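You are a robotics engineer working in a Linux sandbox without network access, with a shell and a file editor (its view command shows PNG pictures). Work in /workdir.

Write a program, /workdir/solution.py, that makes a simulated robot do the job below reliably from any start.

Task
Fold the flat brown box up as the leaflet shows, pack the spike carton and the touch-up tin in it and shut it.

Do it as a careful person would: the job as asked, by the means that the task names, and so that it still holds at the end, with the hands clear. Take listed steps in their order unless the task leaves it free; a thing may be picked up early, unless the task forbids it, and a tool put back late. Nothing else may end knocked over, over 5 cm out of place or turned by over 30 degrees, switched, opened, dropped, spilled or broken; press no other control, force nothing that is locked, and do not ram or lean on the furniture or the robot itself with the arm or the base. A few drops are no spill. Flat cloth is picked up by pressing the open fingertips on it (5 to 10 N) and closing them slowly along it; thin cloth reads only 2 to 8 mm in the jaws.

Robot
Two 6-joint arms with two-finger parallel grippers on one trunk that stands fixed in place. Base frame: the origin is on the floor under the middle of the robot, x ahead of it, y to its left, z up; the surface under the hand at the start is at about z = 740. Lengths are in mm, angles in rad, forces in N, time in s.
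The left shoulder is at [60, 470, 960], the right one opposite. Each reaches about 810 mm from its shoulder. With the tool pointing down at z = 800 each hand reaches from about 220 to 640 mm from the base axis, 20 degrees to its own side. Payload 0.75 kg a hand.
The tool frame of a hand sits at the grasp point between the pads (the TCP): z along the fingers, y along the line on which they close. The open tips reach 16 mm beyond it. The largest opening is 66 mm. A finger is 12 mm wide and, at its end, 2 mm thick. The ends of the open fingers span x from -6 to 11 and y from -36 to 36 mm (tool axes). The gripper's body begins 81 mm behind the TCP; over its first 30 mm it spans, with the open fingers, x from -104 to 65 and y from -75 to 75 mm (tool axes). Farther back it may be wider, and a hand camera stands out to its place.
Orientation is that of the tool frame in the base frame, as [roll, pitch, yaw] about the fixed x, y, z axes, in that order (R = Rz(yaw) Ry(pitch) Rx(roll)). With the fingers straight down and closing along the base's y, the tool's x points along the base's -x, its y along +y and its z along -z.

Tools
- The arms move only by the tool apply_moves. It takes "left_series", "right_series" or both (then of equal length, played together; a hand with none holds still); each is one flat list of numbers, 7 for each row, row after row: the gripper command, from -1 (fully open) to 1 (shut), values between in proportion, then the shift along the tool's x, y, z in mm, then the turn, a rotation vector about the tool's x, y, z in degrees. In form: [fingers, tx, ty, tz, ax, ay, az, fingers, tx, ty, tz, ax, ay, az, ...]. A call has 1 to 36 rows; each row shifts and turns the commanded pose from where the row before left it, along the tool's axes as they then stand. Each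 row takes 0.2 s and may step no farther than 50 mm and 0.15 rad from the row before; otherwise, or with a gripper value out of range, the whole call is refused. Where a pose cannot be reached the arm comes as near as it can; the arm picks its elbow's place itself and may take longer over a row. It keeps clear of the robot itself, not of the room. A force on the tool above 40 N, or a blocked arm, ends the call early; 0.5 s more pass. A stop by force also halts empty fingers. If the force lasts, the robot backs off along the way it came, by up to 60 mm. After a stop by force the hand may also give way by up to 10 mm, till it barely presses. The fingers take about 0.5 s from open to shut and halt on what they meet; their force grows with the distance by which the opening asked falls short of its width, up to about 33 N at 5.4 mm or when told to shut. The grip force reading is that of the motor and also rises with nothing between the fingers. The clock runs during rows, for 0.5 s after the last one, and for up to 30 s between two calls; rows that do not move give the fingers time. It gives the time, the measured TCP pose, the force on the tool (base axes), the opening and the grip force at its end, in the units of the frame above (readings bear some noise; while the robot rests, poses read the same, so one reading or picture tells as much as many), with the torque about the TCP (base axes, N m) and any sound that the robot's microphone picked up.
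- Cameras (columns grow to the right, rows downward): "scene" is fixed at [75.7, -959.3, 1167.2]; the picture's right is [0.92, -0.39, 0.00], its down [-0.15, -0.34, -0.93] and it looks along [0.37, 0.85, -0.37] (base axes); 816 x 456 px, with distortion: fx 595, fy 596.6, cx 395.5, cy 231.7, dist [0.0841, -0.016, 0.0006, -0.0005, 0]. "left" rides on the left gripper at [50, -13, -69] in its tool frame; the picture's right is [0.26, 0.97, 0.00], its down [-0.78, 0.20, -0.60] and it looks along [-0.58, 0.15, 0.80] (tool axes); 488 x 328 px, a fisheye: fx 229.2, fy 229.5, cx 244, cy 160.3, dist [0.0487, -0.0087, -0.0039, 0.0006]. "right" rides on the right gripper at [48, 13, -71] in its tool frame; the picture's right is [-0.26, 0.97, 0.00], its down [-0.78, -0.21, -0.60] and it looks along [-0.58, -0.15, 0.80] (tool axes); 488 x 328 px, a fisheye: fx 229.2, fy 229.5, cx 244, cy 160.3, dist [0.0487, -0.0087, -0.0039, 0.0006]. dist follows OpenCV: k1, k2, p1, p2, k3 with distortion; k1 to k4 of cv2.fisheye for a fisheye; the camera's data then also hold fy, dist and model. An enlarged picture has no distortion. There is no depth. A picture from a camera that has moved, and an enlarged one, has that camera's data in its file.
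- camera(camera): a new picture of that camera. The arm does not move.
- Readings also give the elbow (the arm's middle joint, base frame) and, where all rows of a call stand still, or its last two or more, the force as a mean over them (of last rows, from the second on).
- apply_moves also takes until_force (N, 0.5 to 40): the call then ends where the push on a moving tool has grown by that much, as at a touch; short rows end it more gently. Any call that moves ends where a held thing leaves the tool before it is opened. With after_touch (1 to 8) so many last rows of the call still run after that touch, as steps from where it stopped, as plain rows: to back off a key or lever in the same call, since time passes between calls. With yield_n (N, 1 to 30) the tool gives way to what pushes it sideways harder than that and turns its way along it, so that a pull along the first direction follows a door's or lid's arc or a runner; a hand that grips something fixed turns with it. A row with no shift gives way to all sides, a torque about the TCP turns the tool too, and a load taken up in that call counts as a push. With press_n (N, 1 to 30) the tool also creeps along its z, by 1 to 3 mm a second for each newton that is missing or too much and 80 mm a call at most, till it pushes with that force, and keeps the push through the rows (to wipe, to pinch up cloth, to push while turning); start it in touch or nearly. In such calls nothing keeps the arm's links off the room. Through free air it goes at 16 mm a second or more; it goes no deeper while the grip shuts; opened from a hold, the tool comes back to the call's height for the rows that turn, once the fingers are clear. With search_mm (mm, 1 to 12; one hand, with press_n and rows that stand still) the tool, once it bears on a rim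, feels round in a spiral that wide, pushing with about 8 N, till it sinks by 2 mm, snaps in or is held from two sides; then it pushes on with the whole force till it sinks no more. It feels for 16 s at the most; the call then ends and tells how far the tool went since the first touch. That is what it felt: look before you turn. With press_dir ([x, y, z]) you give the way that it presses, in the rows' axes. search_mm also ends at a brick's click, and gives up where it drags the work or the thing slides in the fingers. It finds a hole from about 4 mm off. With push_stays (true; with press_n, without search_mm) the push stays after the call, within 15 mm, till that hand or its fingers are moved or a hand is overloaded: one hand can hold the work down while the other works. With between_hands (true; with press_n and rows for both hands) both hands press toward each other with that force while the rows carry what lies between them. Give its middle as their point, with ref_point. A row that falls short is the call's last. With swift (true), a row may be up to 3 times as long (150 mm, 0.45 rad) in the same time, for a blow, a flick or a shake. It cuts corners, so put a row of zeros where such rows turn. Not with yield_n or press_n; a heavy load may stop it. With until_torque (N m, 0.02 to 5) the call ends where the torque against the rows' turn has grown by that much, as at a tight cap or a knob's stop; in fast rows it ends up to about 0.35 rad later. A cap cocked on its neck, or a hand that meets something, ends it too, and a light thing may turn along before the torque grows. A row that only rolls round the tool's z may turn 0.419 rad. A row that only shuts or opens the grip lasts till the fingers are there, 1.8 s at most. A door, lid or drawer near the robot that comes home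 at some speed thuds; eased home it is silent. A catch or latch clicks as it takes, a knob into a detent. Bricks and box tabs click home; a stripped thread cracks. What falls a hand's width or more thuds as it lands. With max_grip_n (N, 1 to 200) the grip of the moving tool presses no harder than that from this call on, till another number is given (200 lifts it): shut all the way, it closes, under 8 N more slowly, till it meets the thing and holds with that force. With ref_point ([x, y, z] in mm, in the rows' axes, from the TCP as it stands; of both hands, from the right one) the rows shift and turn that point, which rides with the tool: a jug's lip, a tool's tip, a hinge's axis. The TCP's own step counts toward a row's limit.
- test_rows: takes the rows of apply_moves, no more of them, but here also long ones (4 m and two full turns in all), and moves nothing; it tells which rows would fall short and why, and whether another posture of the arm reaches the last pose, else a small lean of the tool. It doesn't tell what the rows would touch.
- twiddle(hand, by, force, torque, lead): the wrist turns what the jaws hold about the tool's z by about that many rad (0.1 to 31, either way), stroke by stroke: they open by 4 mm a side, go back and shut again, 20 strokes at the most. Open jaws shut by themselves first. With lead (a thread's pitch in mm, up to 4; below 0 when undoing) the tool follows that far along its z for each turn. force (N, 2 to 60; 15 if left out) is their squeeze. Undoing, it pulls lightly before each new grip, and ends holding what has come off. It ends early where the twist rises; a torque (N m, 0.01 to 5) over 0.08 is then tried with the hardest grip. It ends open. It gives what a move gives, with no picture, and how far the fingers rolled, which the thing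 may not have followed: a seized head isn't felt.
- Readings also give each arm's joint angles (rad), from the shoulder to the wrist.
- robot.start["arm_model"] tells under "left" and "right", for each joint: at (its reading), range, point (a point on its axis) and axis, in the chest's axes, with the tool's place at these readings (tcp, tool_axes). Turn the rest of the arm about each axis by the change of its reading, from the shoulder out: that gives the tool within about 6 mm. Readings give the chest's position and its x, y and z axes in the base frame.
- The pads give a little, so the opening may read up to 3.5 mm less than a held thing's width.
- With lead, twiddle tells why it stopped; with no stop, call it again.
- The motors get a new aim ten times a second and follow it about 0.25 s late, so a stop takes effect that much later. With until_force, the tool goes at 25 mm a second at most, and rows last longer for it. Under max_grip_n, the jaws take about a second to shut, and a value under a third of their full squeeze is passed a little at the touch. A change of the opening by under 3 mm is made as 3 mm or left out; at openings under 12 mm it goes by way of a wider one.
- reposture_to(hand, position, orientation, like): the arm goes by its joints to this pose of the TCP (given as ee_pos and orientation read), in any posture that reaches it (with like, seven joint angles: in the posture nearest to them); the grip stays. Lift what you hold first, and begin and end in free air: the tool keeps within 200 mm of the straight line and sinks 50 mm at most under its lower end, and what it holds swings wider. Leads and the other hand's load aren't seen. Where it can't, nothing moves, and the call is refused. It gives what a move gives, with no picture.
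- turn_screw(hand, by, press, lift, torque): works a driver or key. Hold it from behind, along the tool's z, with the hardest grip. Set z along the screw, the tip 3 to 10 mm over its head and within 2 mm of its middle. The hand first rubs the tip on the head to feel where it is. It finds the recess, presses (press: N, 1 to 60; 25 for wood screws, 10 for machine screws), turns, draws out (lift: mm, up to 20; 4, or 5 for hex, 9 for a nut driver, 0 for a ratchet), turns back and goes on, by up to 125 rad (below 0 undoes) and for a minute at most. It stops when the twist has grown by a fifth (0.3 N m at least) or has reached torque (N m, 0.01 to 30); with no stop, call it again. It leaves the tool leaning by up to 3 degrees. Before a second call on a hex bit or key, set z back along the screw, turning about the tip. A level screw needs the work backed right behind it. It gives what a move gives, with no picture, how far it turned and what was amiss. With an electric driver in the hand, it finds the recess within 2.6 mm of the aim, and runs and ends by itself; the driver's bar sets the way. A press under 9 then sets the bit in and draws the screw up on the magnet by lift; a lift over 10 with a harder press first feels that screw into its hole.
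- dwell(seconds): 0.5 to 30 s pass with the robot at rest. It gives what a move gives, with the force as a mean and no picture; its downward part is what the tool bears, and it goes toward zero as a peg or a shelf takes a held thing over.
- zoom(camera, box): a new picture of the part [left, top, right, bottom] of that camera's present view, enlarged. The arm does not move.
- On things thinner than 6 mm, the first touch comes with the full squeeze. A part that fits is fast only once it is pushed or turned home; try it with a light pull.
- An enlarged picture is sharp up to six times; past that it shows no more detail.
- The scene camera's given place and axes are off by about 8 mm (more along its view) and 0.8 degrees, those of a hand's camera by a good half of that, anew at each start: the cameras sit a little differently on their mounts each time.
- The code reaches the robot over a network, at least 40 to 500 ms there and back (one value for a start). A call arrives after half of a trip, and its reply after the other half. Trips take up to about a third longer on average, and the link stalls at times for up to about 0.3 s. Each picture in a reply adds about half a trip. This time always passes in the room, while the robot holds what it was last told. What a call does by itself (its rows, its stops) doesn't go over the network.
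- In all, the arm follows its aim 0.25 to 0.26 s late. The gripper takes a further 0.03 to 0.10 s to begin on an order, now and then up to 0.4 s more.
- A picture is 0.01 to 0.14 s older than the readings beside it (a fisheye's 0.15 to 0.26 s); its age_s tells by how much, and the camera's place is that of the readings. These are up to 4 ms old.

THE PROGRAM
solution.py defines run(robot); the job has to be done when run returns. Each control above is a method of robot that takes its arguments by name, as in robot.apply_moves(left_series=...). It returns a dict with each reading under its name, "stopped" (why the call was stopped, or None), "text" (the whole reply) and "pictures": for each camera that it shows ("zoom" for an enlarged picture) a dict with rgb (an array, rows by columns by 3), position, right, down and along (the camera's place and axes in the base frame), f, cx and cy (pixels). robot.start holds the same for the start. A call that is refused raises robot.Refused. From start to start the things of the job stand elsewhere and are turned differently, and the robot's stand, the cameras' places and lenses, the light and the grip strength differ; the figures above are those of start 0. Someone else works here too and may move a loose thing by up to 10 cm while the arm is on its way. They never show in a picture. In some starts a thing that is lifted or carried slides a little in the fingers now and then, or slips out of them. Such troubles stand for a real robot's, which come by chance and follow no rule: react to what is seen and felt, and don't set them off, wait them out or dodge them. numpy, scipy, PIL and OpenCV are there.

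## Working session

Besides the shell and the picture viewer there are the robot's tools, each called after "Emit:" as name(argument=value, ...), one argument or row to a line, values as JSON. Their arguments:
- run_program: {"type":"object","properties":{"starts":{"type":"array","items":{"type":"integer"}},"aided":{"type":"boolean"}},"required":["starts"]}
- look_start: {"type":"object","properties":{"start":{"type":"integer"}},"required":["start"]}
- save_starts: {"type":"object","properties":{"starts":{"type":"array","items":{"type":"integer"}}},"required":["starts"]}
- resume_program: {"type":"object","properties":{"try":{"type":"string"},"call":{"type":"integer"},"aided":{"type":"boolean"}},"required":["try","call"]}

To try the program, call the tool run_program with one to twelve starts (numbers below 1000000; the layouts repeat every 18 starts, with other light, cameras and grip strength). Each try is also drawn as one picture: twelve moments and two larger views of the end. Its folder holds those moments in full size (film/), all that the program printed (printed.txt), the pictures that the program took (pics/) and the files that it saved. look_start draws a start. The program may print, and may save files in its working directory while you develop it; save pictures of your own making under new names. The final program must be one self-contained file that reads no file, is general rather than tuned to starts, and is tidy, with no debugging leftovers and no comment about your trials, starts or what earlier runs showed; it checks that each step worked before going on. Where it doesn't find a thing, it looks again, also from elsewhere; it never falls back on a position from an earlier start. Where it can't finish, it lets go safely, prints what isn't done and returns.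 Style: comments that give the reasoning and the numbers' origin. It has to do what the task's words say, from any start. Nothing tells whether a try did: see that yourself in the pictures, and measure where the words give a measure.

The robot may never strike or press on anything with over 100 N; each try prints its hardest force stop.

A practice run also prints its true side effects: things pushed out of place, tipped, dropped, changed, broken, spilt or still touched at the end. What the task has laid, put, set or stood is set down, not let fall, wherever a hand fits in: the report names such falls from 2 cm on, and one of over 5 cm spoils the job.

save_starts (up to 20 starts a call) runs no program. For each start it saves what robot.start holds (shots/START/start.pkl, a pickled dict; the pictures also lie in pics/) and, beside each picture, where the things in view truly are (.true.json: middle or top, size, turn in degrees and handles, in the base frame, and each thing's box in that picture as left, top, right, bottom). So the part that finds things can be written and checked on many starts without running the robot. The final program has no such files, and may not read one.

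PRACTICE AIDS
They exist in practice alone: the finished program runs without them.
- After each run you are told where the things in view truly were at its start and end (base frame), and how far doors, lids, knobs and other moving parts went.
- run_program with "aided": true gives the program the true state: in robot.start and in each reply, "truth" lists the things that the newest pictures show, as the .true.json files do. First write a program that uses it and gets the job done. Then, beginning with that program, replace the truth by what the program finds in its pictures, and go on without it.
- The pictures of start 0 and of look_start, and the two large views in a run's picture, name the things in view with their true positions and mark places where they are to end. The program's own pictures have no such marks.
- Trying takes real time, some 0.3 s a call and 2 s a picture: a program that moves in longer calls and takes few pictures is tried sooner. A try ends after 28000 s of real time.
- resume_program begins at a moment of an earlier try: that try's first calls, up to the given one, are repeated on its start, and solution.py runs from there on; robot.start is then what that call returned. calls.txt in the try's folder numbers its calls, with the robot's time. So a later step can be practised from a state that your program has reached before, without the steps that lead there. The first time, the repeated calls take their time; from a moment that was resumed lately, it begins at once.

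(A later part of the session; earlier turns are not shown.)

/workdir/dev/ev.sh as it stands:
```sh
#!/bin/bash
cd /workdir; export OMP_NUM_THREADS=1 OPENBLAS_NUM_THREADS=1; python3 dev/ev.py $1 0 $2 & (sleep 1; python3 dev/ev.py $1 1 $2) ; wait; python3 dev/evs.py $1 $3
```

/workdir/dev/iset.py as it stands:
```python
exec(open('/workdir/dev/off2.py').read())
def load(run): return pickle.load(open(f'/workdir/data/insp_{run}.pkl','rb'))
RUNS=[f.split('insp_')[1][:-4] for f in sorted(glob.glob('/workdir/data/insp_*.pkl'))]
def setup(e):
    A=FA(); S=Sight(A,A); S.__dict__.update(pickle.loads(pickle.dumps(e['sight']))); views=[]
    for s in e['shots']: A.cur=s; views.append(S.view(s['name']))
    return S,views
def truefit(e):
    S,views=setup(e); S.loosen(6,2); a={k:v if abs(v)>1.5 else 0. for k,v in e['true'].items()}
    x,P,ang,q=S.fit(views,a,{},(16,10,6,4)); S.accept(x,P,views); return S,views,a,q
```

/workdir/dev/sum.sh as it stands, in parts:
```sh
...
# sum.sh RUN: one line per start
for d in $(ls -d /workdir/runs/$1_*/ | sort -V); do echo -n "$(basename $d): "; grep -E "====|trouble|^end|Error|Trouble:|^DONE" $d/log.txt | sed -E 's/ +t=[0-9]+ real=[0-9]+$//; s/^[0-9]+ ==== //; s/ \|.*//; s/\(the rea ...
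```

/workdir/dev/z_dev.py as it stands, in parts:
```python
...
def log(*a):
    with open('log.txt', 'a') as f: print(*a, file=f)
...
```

```bash
cd /workdir; cat src/f_plan.py src/i_plan2.py
```

```text
# ---------------------------------------------------------------- choosing poses
# A margin is roughly the mm left to the nearest limit of an arm or to the nearest thing in its way.

AMPLE = 35.0                    # more margin than this is no better
# The hand as balls (x, y, z, radius; tool frame), from the given spans and from pictures of the other hand.
FINGER_BALLS = np.array([(2, 2, 12, 5), (2, 4, 2, 7), (1, 8, -12, 10), (7, 13, -32, 12), (-7, 13, -32, 12),
                         (14, 15, -55, 14), (-14, 15, -55, 14), (16, 18, -75, 16), (-16, 18, -75, 16)], float)
BODY_BALLS = np.array([(x, y, -97, 18) for x in (-12, 12) for y in (-58, -30, 0, 30, 58)]
                      + [(56, 0, -74, 24), (40, 0, -100, 22), (-80, 0, -112, 30), (-50, 0, -115, 28),
                         (0, 0, -130, 44), (0, 0, -165, 42), (0, 0, -200, 44)], float)
TIPS, FINGERS = 4, 18           # how many of the first balls are the fingertips, and the fingers
ALL_LEANS = [(0, 0)] + [(tilt, azimuth) for tilt in (12, 24, 36, 44) for azimuth in range(0, 360, 30)]


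def body(hand, T, opening):
    """Balls around the hand and the forearm (base frame), for one pose or an array of them."""
    finger = FINGER_BALLS + [0, opening / 2, 0, 0]
    balls = np.vstack([np.stack([finger, finger * [1, -1, 1, 1]], 1).reshape(-1, 4), BODY_BALLS])
    centres = balls[:, :3] @ np.swapaxes(T[..., :3, :3], -1, -2) + T[..., None, :3, 3]
    azimuth, up, bend = np.radians(joints(hand, T)[:3])
    forearm = centres[..., -1:, :] - np.array([[50], [100], [150], [200]]) * bearing(azimuth, up - bend)[..., None, :]
    centres = np.concatenate([centres, forearm], -2)
    return np.concatenate([centres, np.broadcast_to(np.r_[balls[:, 3], [36] * 4][:, None], (*centres.shape[:-1], 1))], -1)


def gap(balls, others):
    """Least distance of each set of balls from other balls, or from points."""
    if not len(others):
        return np.full(balls.shape[:-2], 99.0)
    d = cdist(balls[..., :3].reshape(-1, 3), others[:, :3]) - (others[:, 3] if others.shape[1] > 3 else 0)
    return (d.min(1).reshape(balls.shape[:-1]) - balls[..., 3]).min(-1)


def room(balls):
    """Clearance from the bench (but for the fingers), the robot's base plate and the leaflet, which leans back."""
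    x, _, z, r = np.moveaxis(balls, -1, 0)
    plate = np.hypot(np.maximum(x - 177, 0), np.maximum(z - 835, 0)) - r
    return np.minimum((z - r - TABLE)[..., FINGERS:].min(-1), np.minimum(plate, 690 + 0.3 * (z - TABLE) - x - r).min(-1))


def margin(hand, keys, points=(), skip=0):
    """The margin over some (pose, opening) in the base frame, and the balls that they take up."""
    poses = np.array([T for T, _ in keys])
    least = min(ease(hand, poses).min(), AMPLE)
    if least < -15 or np.abs(np.diff(joints(hand, poses)[5])).max(initial=0) > 150:
        return -99.0, None
    balls = np.array([body(hand, T, opening) for T, opening in keys])
    return min(least, room(balls).min(), gap(balls[:, skip:], np.asarray(points)).min()), balls.reshape(-1, 4)


def poker(hand, tips, points, others=None, floor=-15.0, leans=ALL_LEANS, skip=0):
    """The best fixed orientation for a shut hand whose tip has to visit these places (base frame).

    For each place there are the points of card and the other hand's balls to keep clear of."""
    tips = np.array(tips, float)
    rolls = np.arange(-150, 181, 30)
    plain = np.array([frame(lean(cs(azimuth), tilt), cross(UP, tips[0] - SHOULDER[hand])) for tilt, azimuth in leans])
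    R = (plain[:, None] @ np.array([rot(UP, roll) for roll in rolls])).reshape(-1, 3, 3)
    cost = (np.array(leans)[:, :1] / 12 + abs(rolls) / 90).ravel()
    T = np.tile(np.eye(4), (len(R), len(tips), 1, 1))
    T[..., :3, :3], T[..., :3, 3] = R[:, None], tips - TIP * R[:, None, :, 2]
    bound = np.minimum(ease(hand, T).min(1), AMPLE) - cost
    best, order = (floor, None), np.argsort(-bound)
    for some in np.split(order, range(24, len(order), 24)):
        if bound[some[0]] <= best[0]:
            break
        balls = body(hand, T[some], SHUT)
        score = np.minimum(bound[some], room(balls).min(1) - cost[some])
        for k in range(len(tips)):
            if others is not None and score.max() > best[0]:
                score = np.minimum(score, gap(balls[:, k], others[k]) - 10 - cost[some])
            if score.max() > best[0]:
                score = np.minimum(score, gap(balls[:, k, skip:], points[k]) + 12 - cost[some])
        if score.max() > best[0]:
            best = score.max(), R[some[score.argmax()]]
    return best


def pair(B, options, spots, points, things, force=None):
    """Picks the working hand, its option, and the pose in which the other hand holds the card down.

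    options: (cost, key poses with openings, the option), in the box frame B like the holder's spots, the
    points of standing card and the force. Returns the margin and (hand, option, holder's pose)."""
    ranked, points = [], np.vstack([xf(B, points), things])
    for cost, keys, option in options:
        keys = [(B @ T, opening) for T, opening in keys]
        for hand in HANDS:
            m, balls = margin(hand, keys, things)
            if m > -15 and force is not None:
                # The robot calls an arm blocked once it trails its command by about 75 mm.
                m = min(m, 72 - give(hand, keys[0][0], B[:3, :3] @ force))
            ranked.append((m - cost, hand, balls, option))
    best = -15.0, None
    for m, hand, balls, option in sorted(ranked, key=lambda entry: -entry[0])[:8]:
        for cost, spot in spots(option):
            if m > best[0]:
                k, R = poker(OTHER[hand], [xf(B, spot)], [points], [balls], best[0] + cost)
                if R is not None:
                    best = min(m, k - cost), (hand, option, inv(B) @ pose(R, xf(B, spot) - TIP * R[:, 2]))
    return best


class Across:
    """Poses of an open hand whose outer finger works across a panel's crease.

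    along: place along the crease; side: the hand's sideways lean; flip: which way round it is."""

    def __init__(self, name, along, side, flip):
        _, crease, away, outline = PANELS[name]
        self.out, self.side, self.flip, self.level = np.array([*away, 0.0]), side, flip, 0.0
        self.aside = cross(self.out, UP)
        self.origin = np.array([*crease, 0]) + along * self.aside
        self.depth = max((np.array(outline) - crease) @ away)
        # A sideways lean lifts one corner of the fingertip; skewed like this, the low corner meets the edge.
        self.across = self.out + (name != 'front') * np.sign(side) * cs(11)[1] * self.aside

    def __call__(self, out, z, tilt=12, opening=OPEN):
        tip = self.origin + out * self.out + (z + self.level) * UP
        return finger_pose(tip, rot(self.out, self.side) @ lean(-self.out, tilt), self.across, self.flip, opening), opening

    def arc(self, angle, radius, lead=0.0, tilt=12, opening=OPEN):
        return self(radius * cs(angle)[0], radius * cs(angle)[1] + lead, tilt, opening)

    def behind(self, distance, aside=0.0):
        """A spot on the card on the other side of the crease."""
        return self.origin - distance * self.out + aside * self.aside + CARD * UP


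def plan_fold(B, angles, things, name):
    options = []
    for along in (-20, 0, 20) if name.startswith('wing') else (-36, 0, 36):
        for side in (-24, -12, 0, 12, 24):
            for flip in (1, -1):
                at = Across(name, along, side, flip)
                r = at.depth
                keys = [at(r + 10, 0), at(0.6 * r, 0.8 * r), at(-10, 0.8 * r, 22, 45), at(-0.6 * r, 0.4 * r, 30, 25)]
                options.append((abs(side) / 5, keys, at))
    # Farther than 100 mm from the crease, the holder lets the card between them bow up.
    spots = lambda at: [(0, at.behind(80)), (1, at.behind(100)), (3, at.behind(95, 15)), (3, at.behind(95, -15))]
    points = np.vstack([card({**angles, name: angle}) for angle in (90, 135)])
    return pair(B, options, spots, points, things, 15 * at.out)


def plan_ear(B, angles, things, name):
    sx, sy = (1 if name.endswith('+') else -1), (1 if name.startswith('back') else -1)

    def grip(angle, inward, flip):
        """The jaws around the ear, 34 mm from its crease and 24 mm up, with the ear at this angle."""
        c, s = cs(angle)
        middle = [sx * (HALF_W - inward - 34 * s), sy * (EAR_AT + 34 * c), 24]
        c, s = cs(max(angle, -6))
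        return tip_pose(middle, -UP, [flip * sx * c, flip * sy * s, 0])

    options = [(0, [(grip(angle, 0, flip), 20) for angle in (-27, 30, 65, 100, 141)], partial(grip, flip=flip)) for flip in (1, -1)]
    spots = [(0, (-sx * 25, -sy * 40, CARD)), (1, (0, -sy * 55, CARD)), (2, (-sx * 25, -sy * 60, CARD))]
    return pair(B, options, lambda _: spots, card(angles, skip=[name]), things)


def side_grip(sx, y, tilt, flip):
    """The jaws around a standing side, leaning along it."""
    return tip_pose([sx * 85, y, 35], lean([0, 1], tilt), [flip, 0, 0])


def plan_prise(B, angles, things):
    """One hand grips a side; the other works on the front wall's edge near that side, lest the tray twist."""
    hand, best = 'left' if B[1, 1] < 0 else 'right', (-15.0, None)
    for sx in 1, -1:
        ways = [Across('front', -58 * sx, side, flip) for side in (0, -10, 10, -20, 20) for flip in (1, -1)]
        keys = lambda at: [at(114, 3, 36), at(87, 4, 36), at(51, 60, 36)]
        m, front = alone(B, [(abs(at.side) / 4, keys(at), at) for at in ways], np.zeros((0, 3)), things, [hand])
        if front:
            taken = np.vstack([body(hand, B @ T, opening) for T, opening in keys(front[1])])
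            for y, tilt, flip in product((-30, 0), (0, -12, -24, -36), (1, -1)):
                grip = side_grip(sx, y, tilt, flip)
                k, balls = margin(OTHER[hand], [(B @ grip, 40), (B @ rise(grip, 30), 40)], things)
                if k > best[0]:
                    best = max(best, (min(m, k, gap(balls, taken) - 10), (*front, grip)), key=lambda entry: entry[0])
    return best


def plan_front(B, angles, things):
    keys = [(124, 6, 30, 66), (33, 52, 24, 60), (-30, 57, 20, 45),
            (85, 105, 40, 50), (90, 37, 40, 50), (7, 37, 40, 50), (2, 10, 0, 30)]
    ways = [(abs(side) / 4 + abs(along) / 4, Across('front', along, side, flip))
            for along in (-10, 0, 10) for side in (-20, -10, 0, 10, 20) for flip in (1, -1)]
    spots = lambda at: [(0, at.behind(100)), (1, at.behind(100, 30)), (1, at.behind(100, -30))]
    return pair(B, [(cost, [at(*key) for key in keys], at) for cost, at in ways], spots, card({**angles, 'front': 90}), things)


def alone(B, options, points, things, hands=HANDS, skip=TIPS):
    """Picks hand and option, as `pair` does, for work that takes one hand."""
    best, points = (-15.0, None), np.vstack([xf(B, points), things])
    for cost, keys, option in options:
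        for hand in hands:
            m = margin(hand, [(B @ T, opening) for T, opening in keys], points, skip)[0] - cost
            if m > best[0]:
                best = m, (hand, option)
    return best


def from_front(y, z, tilt, swing, flip):
    """A shut hand in the box's middle plane that leans in from the front, swung aside by `swing`."""
    return tip_pose([0, y, z], rot([0, 1, 0], swing) @ lean([0, 1], tilt), [0, flip, 0])


def plan_lock(B, angles, things):
    ways = [(abs(swing) / 2, partial(from_front, tilt=42, swing=swing, flip=flip)) for swing in (0, -10, 10) for flip in (1, -1)]
    return alone(B, [(cost, [(at(-60, 75), SHUT), (at(-60, 45), SHUT)], at) for cost, at in ways], np.zeros((0, 3)), things)


def on_front(tray, out=0.0):
    """A spot on the outside of the front wall, high enough to tip the tray by."""
    return xf(placed({'floor': tray})['floor'], [0, -83 - out, 36])


def plan_tip(B, angles, things):
    hand = 'left' if B[1, 1] < 0 else 'right'
    trays, spot = (0, 45, 90), xf(B, [0, 116, CARD])
    points = [np.vstack([xf(B, card({**angles, 'floor': tray})), things]) for tray in trays]
    toward = place_of(B)[2] + 90
    leans = lambda azimuth, tilts: [(tilt, azimuth + turn) for tilt in tilts for turn in (-30, -15, 0, 15, 30)]
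    tips = [xf(B, on_front(tray)) for tray in trays]
    m, R = poker(hand, tips, points, leans=leans(toward, (38,)), skip=2 * TIPS)
    if R is None:
        return m, None
    balls = np.vstack([body(hand, pose(R, tip - TIP * R[:, 2]), SHUT) for tip in tips])
    k, holder = poker(OTHER[hand], [spot], [np.vstack(points)], [balls], leans=leans(toward + 180, (24, 36, 44)))
    return min(m, k), None if holder is None else (hand, B[:3, :3].T @ R, inv(B) @ pose(holder, spot - TIP * holder[:, 2]))


def plan_lower(B, angles, things, change):
    options = []
    for sx, flip, tilt in product((1, -1), (1, -1), (0, 18)):
        grip = side_grip(sx, -30, tilt, flip)
        poses = placed(angles)['floor'] @ grip, grip, change @ grip
        options.append((0, [(T, 40) for T in poses], grip))
    return alone(B, options, np.zeros((0, 3)), things)


def on_lid(back, lid, radius):
    """A spot on the outside of the lid, this far from its crease."""
    return xf(placed({'back': back, 'lid': lid})['lid'], [0, LID_AT + radius, -1])


def on_flap(lid, flap):
    """The middle of the flap's outside, with the back wall upright."""
    return xf(placed({'back': 90, 'lid': lid, 'flap': flap})['flap'], [0, FLAP_AT + 25, -1])


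def fork(spot, aside, flip):
    """An open hand behind the box: one fingertip on the lid, the other lower, where the back wall will be."""
    return finger_pose(spot + [aside, 0, 0], lean([0, -1], 38), [0, -1, 0], flip)


def plan_shut(B, angles, things):
    hand, nothing = 'left' if B[1, 1] < 0 else 'right', np.zeros((0, 3))
    spots = [on_lid(angles['back'], 0, 135) + [0, 30, -20], on_lid(74, 9, 120), on_lid(90, 16, 65), on_lid(90, 90, 50)]
    forks = [(abs(aside) / 10, partial(fork, aside=aside, flip=flip)) for aside in (0, -25, 25) for flip in (1, -1)]
    m, rear = alone(B, [(cost, [(at(spot), OPEN) for spot in spots], at) for cost, at in forks], nothing, things, [OTHER[hand]])
    keys = [(-86, 42, 45), (-112, 122, 45), (-60, 62, 45), (-47, 110, 20), (-47, 50, 20)]
    bars = [partial(from_front, swing=0, flip=flip) for flip in (1, -1)]
    k, front = alone(B, [(0, [(at(*key), SHUT) for key in keys], at) for at in bars], nothing, things, [hand])
    return min(m, k), rear and front and (*rear, front[1])

# ---------------------------------------------------------------- moving the box and the items

# Where the box's floor should lie for each kind of work (x, y, yaw), found by searching the margins
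# above. The first two hold whichever way the lid points; the others are mirrored if it points left.
STATIONS = {'near side': (415, -50, 14), 'far side': (357, -105, 4), 'ears': (372, 2, 0), 'lid': (398, 120, 0),
            'flap': (398, 180, 0), 'shut': (400, 15, 0)}
SIDES_UP = {'side+': 90, 'side-': 90}
TRAY = {**SIDES_UP, **dict.fromkeys(('front', 'top', 'inner', 'front ear+', 'front ear-', 'back ear+', 'back ear-'), 90)}
SHAPES = {'near side': {}, 'far side': {}, 'ears': SIDES_UP, 'lid': TRAY, 'flap': TRAY, 'shut': TRAY}
MIDDLE = pose(np.eye(3), [0, 70, 0])


def sides(B):
    """The tags of the side nearer to the robot and of the farther one."""
    return '-+' if B[1, 1] > 0 else '+-'


def station(name, B):
    x, y, yaw = STATIONS[name]
    if B[1, 1] < 0:
        return on_table(x, y, 180 + yaw)
    return on_table(x, y, yaw) if 'side' in name else on_table(x, -y, -yaw)


def gliding(A, B, share):
    """The box on its way from A to B, turning about the middle of the blank."""
    return between(A @ MIDDLE, B @ MIDDLE, share) @ inv(MIDDLE)


def plan_slide(B, angles, things, to, bench):
    """For each hand a spot on the flat-lying card to press on and its orientation (base frame), and where
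    the box will be. Two hands steer it; where only one reaches, that drags it 100 mm of the way."""
    tipped = angles['floor'] > 10
    ys = [140, 170, 230, 270] + ([] if tipped else [-30, 20, 110] + [-170, -110] * (angles['front'] < 5))
    # Beside the front and back walls are slits, in which a fingertip that slips would catch.
    spots = np.array([(x, y, CARD) for x in (0, -55, 55) for y in ys if x == 0 or not 100 < abs(y) < 150])
    shift = (to @ MIDDLE - B @ MIDDLE)[:3, 3]
    best = -15.0, None
    for end, count in (to, 2), (moved(B, shift * min(1, 100 / np.linalg.norm(shift))), 1):
        places = [gliding(B, end, share) for share in (0, 0.5, 1)]
        points = [np.vstack([xf(P, card(angles)), things]) for P in places]
        tips = np.array([xf(P, spots) for P in places])
        # Best are spots on the middle line that are not far from the shoulder; all need the bench under them.
        cost = {h: np.maximum(np.linalg.norm(tips - SHOULDER[h], axis=-1).max(0) - 580, 0) / 8 + abs(spots[:, 0]) / 20
                + 99 * (on_bench(bench, tips).min(0) < 12) for h in HANDS}
        if count == 2:
            span = (spots[:, None, 1] - spots[None, :, 1]) * np.sign(B[1, 1])
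            both = np.add.outer(*cost.values()) + abs(span - 290) / 60 + 99 * (span < (125 if tipped else 190))
            choices = [(both[i, j], {'left': i, 'right': j}) for i, j in np.ndindex(both.shape)]
        else:
            choices = [(cost[h][i], {h: i}) for h in HANDS for i in range(len(spots))]
        for price, choice in sorted(choices, key=lambda entry: entry[0])[:30]:
            m, balls, found = 20.0, None, {}
            for hand, i in choice.items():
                k, R = poker(hand, tips[:, i], points, balls, best[0] + price) if m - price > best[0] else (m, None)
                if R is None:
                    break
                m, found[hand] = min(m, k), (spots[i], R)
                balls = [body(hand, pose(R, tip - TIP * R[:, 2]), SHUT) for tip in tips[:, i]]
            else:
                best = max(best, (m - price, (found, end)), key=lambda entry: entry[0])
        if best[1]:
            break
    return best


def plan_carry(name, start, targets, points):
    """Hand, grip (the tool in the item's frame) and the item's poses on the way to one of the targets.

    The item stays level, and as low as the things under its way allow, in case it slips."""
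    grips, costs = [], []
    for tilt, side, flip in product((0, -12, 12, -22, 22, -32, 32), (0, -7, 7) if name == CARTON else (0,), (1, -1)):
        z = rot([1, 0, 0], side) @ lean([1, 0], tilt)
        grips.append(tip_pose([7 * z[0], 0, 5 + abs(side) / 2], z, [0, flip, 0]))
        costs.append(abs(tilt) / 8 + 1.5 * abs(side))
    ways, efforts, share = [], [], np.r_[0, np.linspace(0, 1, 11), 1]
    for target, bow in product(targets, (0, -0.2, 0.2, -0.4, 0.4)):
        line = target[:3, 3] - start[:3, 3]
        path = start[:3, 3] + np.outer(share, line) + np.outer(bow * np.sin(np.pi * share), cross(UP, line))
        under = cdist(path[:, :2], points[:, :2]) < (68 if name == CARTON else 52)
        height = np.where(under, points[:, 2], TABLE + CARD).max(1) + 11
        path[1:-1, 2] = np.max([height[:-2], height[1:-1], height[2:]], 0)
        yaws = [(place_of(start)[2], place_of(target)[2])] if name == CARTON else product(range(0, 180, 30), range(0, 360, 30))
        for first, last in yaws:
            for turn in (last - first) % 360, (last - first) % 360 - 360:
                if abs(turn) <= (250 if name == CARTON else 120):
                    c, s = cs(first + share * turn)
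                    way = np.tile(np.eye(4), (len(share), 1, 1))
                    way[:, 0, 0], way[:, 0, 1], way[:, 1, 0], way[:, 1, 1], way[:, :3, 3] = c, -s, s, c, path
                    ways.append(way)
                    efforts.append(abs(turn) / 60 + 3 * abs(bow) + (path[:, 2].mean() - TABLE) / 15)
    best, tools = (-15.0, None), np.array(ways)[:, None] @ np.array(grips)[:, None]
    cost = np.add.outer(efforts, costs)
    for hand in HANDS:
        bound = np.minimum(ease(hand, tools).min(-1), 25) - cost
        for k in np.argsort(-bound, None)[:150]:
            i, j = np.unravel_index(k, bound.shape)
            if bound[i, j] > best[0] and np.abs(np.diff(joints(hand, tools[i, j])[5])).max() < 150:
                balls = body(hand, tools[i, j], OPEN)
                m = min(bound[i, j], min(room(balls).min(), gap(balls, points).min() + 15) - cost[i, j])
                best = max(best, (m, (hand, grips[j], ways[i])), key=lambda entry: entry[0])
    return best


def berths(B, name, carton):
    """Where an item may go in the box; the tin takes the side that the carton has left."""
    if name == CARTON:
        return [B @ pose(rot(UP, yaw), [x, 12, CARD]) for x in (-26, 26) for yaw in (-90, 90)]
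    return [B @ pose(np.eye(3), [-35 * np.sign((inv(B) @ carton)[0, 3]), 12, CARD])]


def plan_pack(B, angles, things, name, start, carton):
    things = things[cdist(things[:, :2], xf(start, ITEM_POINTS[name])[:, :2]).min(1) > 1]
    return plan_carry(name, start, berths(B, name, carton), np.vstack([xf(B, card(angles)), things]))


def slack_chart(points):
    """For each cell of the bench how far it is outside the area that these points cover; below 0 within it."""
    free = KDTree(points[:, :2]).query(BENCH_CELLS)[0] > 12
    return np.float32(5 * (distance_transform_edt(free) - distance_transform_edt(~free)) + 10)


def taken_up(B, first):
    """Points of the bench that the box and the fingers need at this station, at later ones and in between."""
    names, points = list(STATIONS)[list(STATIONS).index(first):], []
    near, far = sides(B)
    worked = {'near side': ['side' + near], 'far side': ['side' + far], 'ears': ['inner'], 'lid': ['wing+', 'wing-'], 'flap': ['flap']}
    for name in names:
        to, outline = station(name, B), card(SHAPES[name], above=-9)
        points += [xf(gliding(B, to, share), outline[::2]) for share in np.linspace(0, 1, 5)]
        points += [xf(to, SPREAD[panel] + 22 * np.array([*PANELS[panel][2], 0])) for panel in worked.get(name, ())]
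        B = to
    return np.vstack(points)


def parking_places(name, start, slack):
    """Poses at which the item lies where `slack` is largest and that a hand reaches, the best first."""
    cells, beyond = BENCH_CELLS, lambda h, p: np.maximum(np.linalg.norm(p - SHOULDER[h][:2], axis=-1) - 570, 0) ** 2 / 700
    cost = np.min([beyond(h, cells) + beyond(h, start[:2, 3]) for h in HANDS], 0) + np.linalg.norm(cells - start[:2, 3], axis=-1) / 100
    u, v = np.meshgrid(*[np.arange(-55, 56, 5)] * 2, indexing='ij')
    found = []
    for yaw in range(0, 180, 30) if name == CARTON else [0]:
        c, s = cs(yaw)
        shape = (abs(c * u + s * v) <= 48) & (abs(c * v - s * u) <= 26) if name == CARTON else np.hypot(u, v) <= 28
        score = np.minimum(cv2.erode(slack, np.uint8(shape)), 20) - cost
        for _ in range(2 if name == CARTON else 4):
            best = np.unravel_index(score.argmax(), score.shape)
            found.append((score[best], on_table(*cells[best], yaw)))
            score[np.linalg.norm(cells - cells[best], axis=-1) < 40] = -999
    return sorted(found, key=lambda entry: -entry[0])
```

```bash
cd /workdir
cat dev/evs.py; while pgrep -f dev/ev.py >/dev/null; do sleep 5; done; sleep 2; cat /tmp/bef.txt | cut -c1-220 | tail -50
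```

```text
import pickle,sys,numpy as np
from collections import defaultdict
O=sum((pickle.load(open(f'/tmp/ev_{sys.argv[1]}{p}.pkl','rb')) for p in (0,1)),[]); acc=defaultdict(list); thr=float(sys.argv[2]) if len(sys.argv)>2 else 12
for o in O:
    w=o['what'].strip('+-').replace('near ','').replace('far ','')
    for d in o['true'],o['a'],o['a2']: d['curl']=d['top']+d['inner']
    for k in [k for k in o['names'] if k not in('top','inner')]+['curl']*('top' in o['names']):
        acc[w,k.strip('+-')].append((o['true'][k],o['a'][k]-o['true'][k],o['a2'][k]-o['true'][k],o['q0'],o['q'],o['t']))
        if abs(o['a2'][k]-o['true'][k])>thr: print('BAD',o['run'],o['n'],o['what'],k,'true %.0f got %.0f/%.0f q %.2f %.2f'%(o['true'][k],o['a'][k],o['a2'][k],o['q0'],o['q']))
for k,v in acc.items():
    v=np.array(v); print('%-26s n%3d true %4.0f..%4.0f  search %+5.1f±%4.1f fit %+5.1f±%4.1f  q0min %.2f qmin %.2f t %.1f'%(' / '.join(k),len(v),v[:,0].min(),v[:,0].max(),v[:,1].mean(),v[:,1].std(),v[:,2].mean(),v[:,2].std(),v[:,3].min(),v[:,4].min(),v[:,5].mean()))
BAD 083_start18 505 lid shut flap true 85 got 68/67 q 0.64 0.99
BAD 083_start21 475 lid shut flap true 85 got 72/70 q 0.63 1.00
BAD 082_start26 270 front wall curl true 179 got 188/191 q 0.77 1.00
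BAD 082_start26 285 tabs curl true 179 got 188/192 q 1.00 1.00
BAD 082_start26 478 flap flap true 62 got 108/108 q 0.96 0.99
BAD 082_start26 493 tabs again curl true 179 got 188/188 q 1.00 1.00
BAD 082_start31 317 front wall front true 90 got 64/68 q 0.89 0.97
BAD 082_start31 317 front wall curl true 179 got 2/2 q 0.89 0.97
BAD 082_start31 551 lid shut flap true 85 got 2/2 q 0.72 1.00
BAD 083_start11 284 front wall curl true 179 got 188/191 q 0.80 1.00
BAD 083_start11 519 lid shut flap true 85 got 70/70 q 0.75 1.00
BAD 083_start15 294 front wall front true 90 got 66/71 q 0.71 0.85
BAD 083_start15 294 front wall curl true 179 got 0/0 q 0.71 0.85
BAD 083_start15 309 tabs curl true 179 got 189/193 q 0.95 0.96
BAD 083_start15 528 lid shut flap true 85 got 72/71 q 0.64 1.00
BAD 083_start17 303 front wall front true 90 got 66/70 q 0.89 0.97
BAD 083_start17 303 front wall curl true 179 got 2/2 q 0.89 0.97
BAD 083_start17 540 lid shut flap true 85 got 69/65 q 0.54 1.00
BAD 083_start2 273 front wall curl true 179 got 58/62 q 0.77 0.97
BAD 083_start2 508 lid shut flap true 85 got 75/75 q 0.80 0.99
BAD 083_start6 242 front wall curl true 179 got 189/192 q 0.80 0.98
BAD 083_start6 257 tabs curl true 179 got 188/191 q 0.94 0.94
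BAD 083_start6 391 flap flap true 61 got 46/49 q 0.79 0.97
BAD 083_start6 477 lid shut flap true 85 got 70/70 q 0.72 1.00
BAD 083_start9 269 front wall curl true 179 got 189/192 q 0.80 1.00
BAD 083_start9 284 tabs curl true 179 got 188/191 q 1.00 1.00
BAD 083_start9 418 flap flap true 64 got 44/47 q 0.80 0.96
BAD 083_start9 504 lid shut flap true 85 got 72/72 q 0.66 1.00
side / side                n 30 true   92..  95  search  -0.0± 0.8 fit  +0.5± 0.3  q0min 0.60 qmin 0.86 t 1.5
side / front ear           n 30 true  -44.. -36  search  -0.4± 1.2 fit  -0.1± 0.5  q0min 0.60 qmin 0.86 t 1.5
side / back ear            n 30 true  -44.. -36  search  -1.0± 1.6 fit  -0.6± 1.0  q0min 0.60 qmin 0.86 t 1.5
back ear / back ear        n 30 true   80..  82  search  +0.8± 1.1 fit  +0.8± 1.1  q0min 0.72 qmin 0.85 t 1.3
back ear / side            n 30 true   87..  92  search  +1.1± 1.0 fit  +0.7± 0.3  q0min 0.72 qmin 0.85 t 1.3
front ear / front ear      n 30 true   79..  82  search  -0.2± 1.4 fit  -0.2± 1.3  q0min 0.79 qmin 0.90 t 1.2
front ear / side           n 30 true   87..  92  search  +1.6± 1.1 fit  +0.9± 0.5  q0min 0.79 qmin 0.90 t 1.2
front bent / front         n 15 true   20..  23  search  +0.7± 0.6 fit  +1.3± 0.7  q0min 0.71 qmin 0.96 t 1.5
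front bent / curl          n 15 true    3..   3  search  -2.4± 0.6 fit  -2.4± 0.6  q0min 0.71 qmin 0.96 t 1.5
front wall / front         n 15 true   90..  90  search  -5.1± 9.6 fit  -3.8± 8.2  q0min 0.71 qmin 0.85 t 1.9
front wall / curl          n 15 true  179.. 179  search -58.0±77.2 fit -56.6±77.1  q0min 0.71 qmin 0.85 t 1.9
tabs / curl                n 15 true  179.. 179  search  +2.2± 4.4 fit  +2.9± 6.0  q0min 0.94 qmin 0.94 t 0.9
back wall / floor          n 15 true   34..  38  search  -1.0± 0.5 fit  -0.5± 0.4  q0min 0.33 qmin 0.96 t 3.0
back wall / back           n 15 true   -0..   1  search  -0.2± 0.2 fit  -0.2± 0.2  q0min 0.33 qmin 0.96 t 3.0
wing / wing                n 30 true   98.. 101  search  -0.2± 0.8 fit  +0.7± 0.3  q0min 0.77 qmin 0.96 t 0.7
flap / flap                n 15 true   61..  65  search  +1.0±13.8 fit  +1.4±13.0  q0min 0.77 qmin 0.96 t 0.7
lid up / floor             n 14 true    0..   0  search  +0.3± 0.6 fit  +0.3± 0.6  q0min 0.17 qmin 0.99 t 2.9
lid up / back              n 14 true   32..  35  search  -2.8± 2.4 fit  -0.5± 0.3  q0min 0.17 qmin 0.99 t 2.9
tabs again / curl          n 15 true  179.. 179  search  -3.8± 5.2 fit  -3.9± 5.4  q0min 1.00 qmin 1.00 t 1.0
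lid shut / back            n 12 true   88..  88  search  -2.3± 3.2 fit  -1.7± 1.3  q0min 0.54 qmin 0.99 t 2.9
lid shut / lid             n 12 true   94..  95  search  +1.3± 0.4 fit  +0.7± 2.3  q0min 0.54 qmin 0.99 t 2.9
lid shut / flap            n 12 true   85..  85  search -19.9±19.4 fit -20.7±19.2  q0min 0.54 qmin 0.99 t 2.9
```

```bash
cd /workdir; for d in runs/083_* runs/082_*; do echo "== $d"; awk '/==== back wall/,/==== tabs again/' $d/log.txt | grep -E "====|BW=|T=" | grep -vE " tray " | sed -E 's/ +t=[0-9]+ real=[0-9]+$//' | awk -F'|' '{split($1,a," "); if (NF>1) {s=$2; gsub(/box\([^)]*\)(d\([^)]*\))?/,"",s); gsub(/(W[-+]|WT|IW|be[-+]|LF|L|fe[-+]|S[-+])=-?[0-9]+/,"",s); printf "%s %s:%s;", a[1], a[2], s} else printf " [%s %s] ", a[3], a[4]}' | tr -s ' '; echo; done 2>/dev/null | cut -c1-420
```

```text
== runs/083_start1

== runs/083_start11
 [back wall] 357 look: T=36; [wing- ] 362 hold: T=41;383 look: T=37; [wing+ ] 388 hold: T=35 ; [flap ] [lid up] 439 .: BW=12 T=22 ;440 .: BW=23 T=11 ;441 .: BW=33 T=1; [tabs again] 
== runs/083_start12
 [back wall] 329 look: T=35; [wing+ ] 334 hold: T=39;355 look: T=37; [wing- ] 360 hold: T=34; [flap ] [lid up] 411 .: BW=12 T=22;412 .: BW=22 T=11;413 .: BW=34 T=0; [tabs again] 
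== runs/083_start15
 [back wall] 367 look: T=35; [wing+ ] 372 hold: T=38;393 look: T=36; [wing- ] 398 hold: T=34; [flap ] [lid up] 449 .: BW=11 T=22;450 .: BW=22 T=11 ;451 .: BW=33 T=0; [tabs again] 
== runs/083_start16
 [back wall] 345 look: T=36 ; [wing- ] 350 hold: T=40 ;371 look: T=37; [wing+ ] 376 hold: T=34; [flap ] [lid up] 427 .: BW=12 T=22 ;428 .: BW=23 T=11 ;429 .: BW=32 T=1 ; [tabs again] 
== runs/083_start17
 [back wall] 376 look: T=37; [wing+ ] 381 hold: T=41;402 look: T=38; [wing- ] [flap ] [lid up] 458 .: BW=10 T=25;459 .: BW=23 T=12 ;460 .: BW=35 T=0 ; [tabs again] 
== runs/083_start18
 [back wall] 342 look: T=35; [wing+ ] 347 hold: T=39;368 look: T=36; [wing- ] 373 hold: T=34 ; [flap ] [lid up] 424 .: BW=12 T=22 ;425 .: BW=22 T=11;426 .: BW=32 T=1 ; [tabs again] 
== runs/083_start2
 [back wall] 346 look: T=36; [wing- ] 351 hold: T=39;372 look: T=37; [wing+ ] 377 hold: T=34; [flap ] [lid up] 428 .: BW=11 T=23 ;429 .: BW=23 T=11 ;430 .: BW=33 T=1 ; [tabs again] 
== runs/083_start21
 [back wall] 313 look: T=34; [wing+ ] 318 hold: T=37 ;339 look: T=35; [wing- ] 344 hold: T=32 ; [flap ] [lid up] 395 .: BW=11 T=21 ;396 .: BW=22 T=10;397 .: BW=32 T=0; [tabs again] 
== runs/083_start6
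 [back wall] 315 look: T=35; [wing- ] 320 hold: T=40 ;341 look: T=36; [wing+ ] 346 hold: T=34; [flap ] [lid up] 397 .: BW=11 T=22;398 .: BW=23 T=10 ;399 .: BW=33 T=0 ; [tabs again] 
== runs/083_start7

== runs/083_start9
 [back wall] 342 look: T=37; [wing+ ] 347 hold: T=40;368 look: T=38; [wing- ] 373 hold: T=36 ; [flap ] [lid up] 424 .: BW=10 T=24;425 .: BW=23 T=11;426 .: BW=34 T=0 ; [tabs again] 
== runs/082_start19
 [back wall] 343 look: T=36; [wing- ] 348 hold: T=41;369 look: T=37; [wing+ ] 374 hold: T=35 ; [flap ] [lid up] 425 .: BW=11 T=23 ;426 .: BW=23 T=11 ;427 .: BW=33 T=1; [tabs again] 
== runs/082_start24

== runs/082_start25

== runs/082_start26
 [back wall] 343 look: T=35; [wing- ] 348 hold: T=39 ;369 look: T=36; [wing+ ] 378 trouble: T=34 ; [wing+ ] [flap ] 420 slid: T=31 ;421 slid: T=28 ;422 slid: T=26 ;430 look: BW=26 T=0 ;459 hold: BW=0 T=26;478 look: BW=26 T=0; [tabs again] 
== runs/082_start27

== runs/082_start28
 [back wall] 415 look: T=34; [wing- ] 420 hold: T=37; [wing+ ] 446 hold: T=34 ; [flap ] [lid up] 497 .: BW=11 T=22 ;498 .: BW=22 T=11;499 .: BW=33 T=0; [tabs again] 
== runs/082_start29

== runs/082_start30

== runs/082_start31
 [back wall] 390 look: T=38; [wing+ ] 395 hold: T=41;416 look: T=38; [wing- ] 421 hold: T=36; [flap ] [lid up] 472 .: BW=12 T=24 ;473 .: BW=24 T=11;474 .: BW=34 T=1 ; [tabs again] 
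== runs/082_start33

== runs/082_start34
 [back wall] 344 look: T=37; [wing- ] 349 hold: T=41;370 look: T=38; [wing+ ] 375 hold: T=35 ; [flap ] [lid up] 426 .: BW=12 T=23;427 .: BW=24 T=11 ;428 .: BW=34 T=1; [tabs again] 
== runs/082_start35
```

```bash
cd /workdir; python3 - <<'E'
import glob,re,numpy as np
from collections import defaultdict
acc=defaultdict(list)
for f in sorted(glob.glob('runs/08[23]_*/log.txt')):
    step=''
    for l in open(f):
        m=re.match(r'\d+ ==== (.*?)  t=',l)
        if m: step=m[1].strip('+-')
        m=re.match(r'(\d+) look (\w+) ([\d./,]+) err(\(.*?\)) d(\(.*?\))',l)
        if m:
            q=np.array([[float(x) for x in k.split('/')] for k in m[3].split(',')]); a=q[:,0]@q[:,1]/max(q[:,1].sum(),1)
            acc[step,len(m[2])].append((a,q[:,1].sum(),f.split('/')[1],m[1],m[4],m[5]))
for k,v in acc.items():
    v.sort(); print(k,len(v),'median %.2f'%np.median([x[0] for x in v]),'n>=%d'%min(x[1] for x in v),' | '.join('%.2f/%d %s:%s %s'%x[:5] for x in v[:2]))
E
```

```text
('near side', 1) 33 median 1.00 n>=55 0.76/83 082_start31:55 (7,-2,1) | 0.88/130 082_start31:71 (6,-1,0)
('near side', 3) 32 median 0.99 n>=497 0.02/703 083_start7:74 (26,-64,44) | 0.73/677 082_start31:69 (6,-2,0)
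('far side', 1) 30 median 1.00 n>=71 0.88/168 083_start15:104 (2,-3,0) | 0.92/124 083_start17:112 (2,-6,0)
('far side', 3) 30 median 0.99 n>=504 0.84/640 083_start15:118 (2,-3,0) | 0.86/719 083_start15:144 (3,-3,0)
('back ear', 1) 38 median 1.00 n>=99 0.93/226 083_start11:135 (-1,5,0) | 0.95/226 082_start28:194 (-2,5,0)
('back ear', 3) 38 median 0.99 n>=489 0.84/666 083_start15:178 (3,-4,0) | 0.85/700 083_start15:161 (2,-3,0)
('front ear', 1) 37 median 1.00 n>=60 0.87/165 083_start6:160 (1,5,0) | 0.89/122 083_start15:180 (3,-3,0)
('front ear', 3) 37 median 0.99 n>=432 0.90/582 083_start15:228 (3,-3,0) | 0.92/614 083_start15:211 (3,-3,0)
('front bent', 1) 15 median 0.92 n>=58 0.88/83 083_start6:177 (1,5,0) | 0.90/61 082_start34:206 (-3,5,0)
('front bent', 3) 15 median 0.99 n>=373 0.95/417 083_start11:238 (-2,6,1) | 0.96/449 083_start15:249 (2,-4,0)
('front wall', 1) 15 median 0.94 n>=41 0.87/86 082_start31:275 (6,0,1) | 0.88/93 083_start9:227 (1,-4,0)
('front wall', 3) 15 median 0.99 n>=316 0.93/691 083_start18:269 (3,-5,0) | 0.94/452 083_start15:294 (3,-3,-1)
('tabs', 1) 15 median 1.00 n>=50 1.00/50 083_start16:274 (-5,5,0) | 1.00/52 082_start19:272 (12,2,0)
('tabs', 3) 15 median 1.00 n>=297 0.93/454 083_start6:257 (2,5,1) | 0.94/436 083_start15:309 (4,-4,-1)
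('back wall', 1) 45 median 1.00 n>=57 0.95/111 082_start19:319 (12,4,0) | 0.95/107 083_start21:273 (1,2,0)
('back wall', 3) 45 median 1.00 n>=354 0.94/442 083_start15:341 (1,-3,0) | 0.96/478 082_start19:301 (12,3,0)
('wing', 1) 31 median 1.00 n>=22 0.97/68 083_start2:374 (-2,4,1) | 0.97/65 082_start19:371 (10,3,0)
('wing', 3) 30 median 0.98 n>=286 0.95/450 083_start6:367 (1,4,0) | 0.96/493 083_start11:409 (1,5,0)
('flap', 1) 18 median 1.00 n>=56 0.95/122 082_start28:469 (-1,4,1) | 0.96/120 082_start19:397 (10,3,0)
('flap', 3) 18 median 0.98 n>=255 0.93/362 083_start6:391 (1,5,0) | 0.96/322 083_start17:452 (4,-7,0)
('lid up', 1) 14 median 1.00 n>=119 0.99/165 083_start9:420 (3,-4,0) | 0.99/169 083_start12:407 (2,-2,0)
('lid up', 3) 14 median 1.00 n>=336 0.99/350 083_start2:437 (-2,5,1) | 0.99/474 082_start19:434 (12,4,0)
('tabs again', 1) 15 median 1.00 n>=38 0.99/69 083_start11:450 (-1,5,0) | 1.00/38 083_start9:435 (1,-3,0)
('tabs again', 3) 15 median 1.00 n>=301 0.99/414 083_start21:419 (1,2,0) | 1.00/554 083_start12:435 (1,-2,0)
('spike carton', 1) 1 median 1.00 n>=54 1.00/54 082_start26:495 (-1,-2,0)
('spike carton', 3) 1 median 1.00 n>=370 1.00/370 082_start26:505 (2,-4,0)
('lid shut', 1) 12 median 1.00 n>=33 1.00/33 083_start12:466 (3,1,0) | 1.00/33 083_start6:451 (1,5,0)
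('lid shut', 3) 12 median 1.00 n>=272 1.00/352 083_start6:477 (1,4,0) | 1.00/394 083_start2:508 (-1,2,1)
```

```bash
cd /workdir; python3 - <<'E'
import glob,pickle,numpy as np
np.set_printoptions(precision=0,suppress=True,linewidth=200)
for d in sorted(glob.glob('runs/08[0-3]_*'))+sorted(glob.glob('runs/07[0-9]_*')):
    try: R=pickle.load(open(d+'/rec.pkl','rb'))
    except Exception: continue
    last={}; 
    for i,r in enumerate(R):
        cur={k:np.array(v.get('centre',v.get('top'))) for k,v in (r.get('items') or {}).items() if v}
        if r.get('place') is not None: cur['box']=np.r_[r['place'][:2],740]
        for k,p in cur.items():
            if k in last and np.linalg.norm((p-last[k])[:2])>15:
                dist=[min(np.linalg.norm(np.array(q['r'][h+'_ee_pos'])-x) for x in (last[k],)) for q in R[max(0,i-2):i+1] for h in('left','right')]
                w=[r['r'][h+'_gripper_width'] for h in('left','right')]
                held=any(np.linalg.norm(np.array(r['r'][h+'_ee_pos'])-p)<30 and 44<r['r'][h+'_gripper_width']<56 for h in('left','right'))
                if k=='box' and (r['opts'].get('press_n') or R[i-1]['opts'].get('press_n') or R[i-2]['opts'].get('press_n')): pass
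                elif not held: print(d[5:],r['n'],'t%.0f'%r['r']['t'],k[-6:],last[k],'->',p,'hand dist',np.array(dist),np.array(w))
            last[k]=p
E
```

```text
082_start19 428 t969 box [ 391. -125.  740.] -> [399. -22. 740.] hand dist [501. 116. 501. 107. 501. 110.] [66.  2.]
082_start26 499 t1034 box [ 392. -182.  740.] -> [399. -15. 740.] hand dist [559. 106. 559. 107. 559. 173.] [66.  2.]
082_start28 87 t137 up tin [479. 228. 750.] -> [500. 262. 750.] hand dist [202. 607. 202. 607. 112. 607.] [48. 66.]
082_start28 500 t948 box [ 404. -126.  740.] -> [407. -25. 740.] hand dist [495. 116. 495. 106. 495. 120.] [66.  2.]
082_start31 475 t1089 box [399. 121. 740.] -> [399.  17. 740.] hand dist [116. 504. 106. 504. 127. 504.] [ 2. 66.]
082_start34 429 t881 box [ 406. -126.  740.] -> [408. -23. 740.] hand dist [497. 115. 497. 105. 497. 123.] [66.  2.]
083_start1 17 t26 carton [589. 151. 767.] -> [582. 168. 767.] hand dist [ 24. 569.  24. 569.  24. 569.] [19. 66.]
083_start11 442 t887 box [ 402. -130.  740.] -> [405. -22. 740.] hand dist [500. 112. 500. 104. 500. 119.] [66.  2.]
083_start12 414 t790 box [398. 123. 740.] -> [402.  21. 740.] hand dist [114. 499. 105. 499. 123. 499.] [ 2. 66.]
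083_start15 452 t926 box [397. 127. 740.] -> [403.  23. 740.] hand dist [114. 502. 105. 502. 119. 502.] [ 2. 66.]
083_start16 430 t980 box [ 407. -123.  740.] -> [412. -22. 740.] hand dist [495. 117. 495. 106. 495. 120.] [66.  2.]
083_start17 461 t1047 box [401. 125. 740.] -> [401.  28. 740.] hand dist [111. 496. 102. 496. 120. 496.] [ 2. 66.]
083_start18 427 t841 box [399. 125. 740.] -> [401.  22. 740.] hand dist [114. 496. 104. 496. 121. 496.] [ 2. 66.]
083_start2 11 t16 carton [338. 221. 750.] -> [293. 211. 750.] hand dist [275. 456. 199. 388.  85. 590.] [66. 66.]
083_start2 431 t819 box [ 405. -129.  740.] -> [409. -21. 740.] hand dist [499. 114. 499. 104. 499. 122.] [66.  2.]
083_start21 398 t756 box [400. 121. 740.] -> [406.  16. 740.] hand dist [117. 499. 108. 499. 125. 499.] [ 2. 66.]
083_start6 400 t781 box [ 403. -129.  740.] -> [405. -23. 740.] hand dist [500. 115. 500. 106. 500. 123.] [66.  2.]
083_start7 26 t44 up tin [336. 133. 750.] -> [361. 179. 750.] hand dist [221. 505.  96. 505.  55. 505.] [66. 66.]
083_start7 27 t46 up tin [361. 179. 750.] -> [378. 210. 750.] hand dist [110. 547.  72. 547.  52. 547.] [66. 66.]
083_start7 71 t119 box [415. -37. 740.] -> [364.   2. 740.] hand dist [153. 198. 161. 204. 238. 250.] [66. 66.]
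083_start7 76 t123 box [355.   9. 740.] -> [335.  23. 740.] hand dist [217. 289. 237. 289. 267. 290.] [66. 66.]
083_start7 83 t135 box [334.  23. 740.] -> [371.  63. 740.] hand dist [372. 409. 393. 429. 311. 330.] [66. 66.]
083_start9 427 t917 box [399. 125. 740.] -> [405.  24. 740.] hand dist [116. 495. 106. 495. 120. 495.] [ 2. 66.]
```

```bash
cd /workdir; for d in runs/083_* runs/082_*; do echo -n "${d:5}: "; awk '/====/{s=$3" "$4} /HEARD/{x=$0; sub(/.*HEARD/,"",x); printf "[%s %s %s:%s] ", s, $1, $2, x}' $d/log.txt | cut -c1-300; echo; done; awk '/==== front wall/,/==== back wall/' runs/083_start12/log.txt | cut -c1-170;  awk '/==== tabs again/,/==== spike/' runs/083_start12/log.txt | cut -c1-170
```

```text
083_start1: 
083_start11: [front wall 274 drag: click, click] 

083_start12: [tabs t=486 260 press: click, click] 

083_start15: [front wall 284 drag: click, click] 

083_start16: [front wall 261 drag: click, click] 

083_start17: [front wall 292 drag: click, click] 

083_start18: [front wall 259 drag: click, click] 

083_start2: [front wall 263 drag: click, click] 

083_start21: [front wall 230 drag: click, click] 

083_start6: [front wall 231 drag: click, click] 

083_start7: 
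083_start9: [front wall 259 drag: click, click] 

082_start19: [front wall 260 drag: click, click] 

082_start24: 
082_start25: 
082_start26: [tabs t=551 274 press: click, click] 

082_start27: 
082_start28: [front wall 332 drag: click, click] 

082_start29: 
082_start30: 
082_start31: [tabs t=711 321 press: click, click] 

082_start33: 
082_start34: [front wall 261 drag: click, click] 

082_start35: 
211 ==== front wall  t=409 real=595
211 plan m=14 left along(0,-82) side20 flip1 | 
213 look l 0.94/84 err(2,-1,1) d(0,0,0) | 
216 hold R(2,24,5)(1,5,0) w0 f(1,0,23) | 
218 . L(-3,-130,22)(5,7,0) w66 f(5,-4,2) | 
219 . L(0,-116,30)(7,5,-1) w66 f(4,-4,0) | FW=31 S-=88
220 . L(0,-98,43)(7,4,-1) w66 f(3,-4,2) | FW=41 WT=5 IW=4 fe-=82
221 . L(2,-83,58)(8,4,-3) w60 f(6,-7,-2) | FW=59 IW=2 S+=84 S-=85 fe+=84 fe-=85
222 . L(4,-75,74)(9,3,-6) w51 f(-2,-1,-6) | FW=75 WT=2 fe+=87 fe-=88
223 . L(3,-61,84)(8,4,-3) w45 f(6,-8,0) | FW=89 fe+=89 fe-=90
224 . L(3,-52,83)(8,3,-4) w46 f(5,-12,2) | FW=91 WT=13 IW=8 fe+=99 fe-=101
225 . L(3,-44,80)(8,2,-4) w46 f(6,-13,3) | WT=30 IW=10 fe+=106 fe-=110
226 . L(4,-36,76)(8,3,-3) w46 f(4,-12,4) | WT=51
227 . L(4,-32,66)(9,0,-4) w45 f(7,-9,13) | WT=63 IW=24 fe+=103 fe-=104
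228 . L(3,-31,65)(7,-1,1) w46 f(11,-14,21) | IW=28
229 . L(3,-39,61)(8,2,-2) w44 f(0,7,6) | FW=84 WT=81 S+=88 S-=88 fe+=89 fe-=89
230 . L(4,-46,62)(8,4,-1) w44 f(-3,9,8) | FW=76 WT=85 IW=24
232 back L(-4,-151,50)(3,1,-1) w50 f(3,-2,3) | FW=51 WT=46 IW=12 S+=90 S-=90 fe+=87 fe-=87
233 . L(-2,-88,50)(5,4,0) w50 f(3,-4,3) | FW=86 WT=58 fe+=89 fe-=89
234 . L(-2,-76,50)(5,4,-1) w50 f(4,-5,4) | FW=90 WT=61
235 . L(-2,-66,50)(5,5,0) w50 f(4,-4,4) | WT=64 IW=14
236 . L(-3,-67,41)(3,0,-4) w50 f(4,-5,5) | WT=81 IW=18
237 . L(0,-63,34)(5,1,-4) w50 f(3,-5,4) | WT=91 IW=20
238 . L(1,-63,26)(4,2,-3) w42 f(4,-4,5) | FW=88 WT=97 IW=32
240 . L(0,-65,16)(2,1,-3) w35 f(4,-5,5) | IW=48
241 . L(0,-68,6)(2,1,-4) w32 f(5,-6,4) | IW=57
242 . L(0,-70,5)(2,2,-4) w26 f(-8,10,-1) | WT=95 IW=65
243 pinch L(1,-80,6)(3,4,-5) w8 f(-3,7,-9) | FW=90 WT=71 IW=109 box(372,-8,-179)d(-1,-3,1)
244 eased L(1,-80,6)(3,3,-5) w8 f(-1,7,-9) | 
245 drag L(1,-80,6)(2,3,0) w8 f(3,1,13) | 
246 drag L(0,-80,5)(2,3,0) w8 f(1,3,18) | WT=77 IW=104
248 open L(-5,-84,5)(-3,0,0) w39 f(4,-4,1) | IW=101
256 look lrs 1.00/152,1.00/135,0.99/347 err(3,-1,0) d(-1,-2,0) | 

256 ==== tabs  t=486 real=699
256 plan m=30 left | 
258 look l 1.00/84 err(2,-1,0) d(0,0,0) | 
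260 press L(2,-62,54)(2,-2,0) w0 f(2,-3,6) | WT=81 IW=98 HEARD click, click
261 press L(2,-63,53)(2,-3,0) w0 f(1,-2,10) | 
262 press L(2,-63,53)(2,-3,0) w0 f(0,1,15) | WT=83 IW=96
263 press L(2,-64,52)(2,-4,0) w0 f(1,0,22) | WT=93 IW=86 BW=-3
271 look lrs 1.00/153,1.00/142,1.00/300 err(2,0,0) d(0,-1,0) | BW=0

271 ==== back wall  t=514 real=729
420 ==== tabs again  t=796 real=1104
420 plan m=33 left | 
422 look l 1.00/53 err(2,-1,1) d(0,0,0) | 
424 press L(5,-62,52)(5,-2,0) w0 f(3,-3,6) | 
425 press L(4,-62,52)(5,-2,0) w0 f(3,-1,10) | 
426 press L(4,-62,52)(5,-3,0) w0 f(-1,2,16) | WT=80 IW=99
427 press L(4,-64,51)(4,-4,0) w0 f(0,1,21) | WT=87 IW=92
435 look lrs 1.00/154,1.00/136,0.99/264 err(1,-2,0) d(1,-1,-1) | L=-1 box(402,23,-180)d(0,-2,0)

435 ==== spike carton  t=823 real=1139
```

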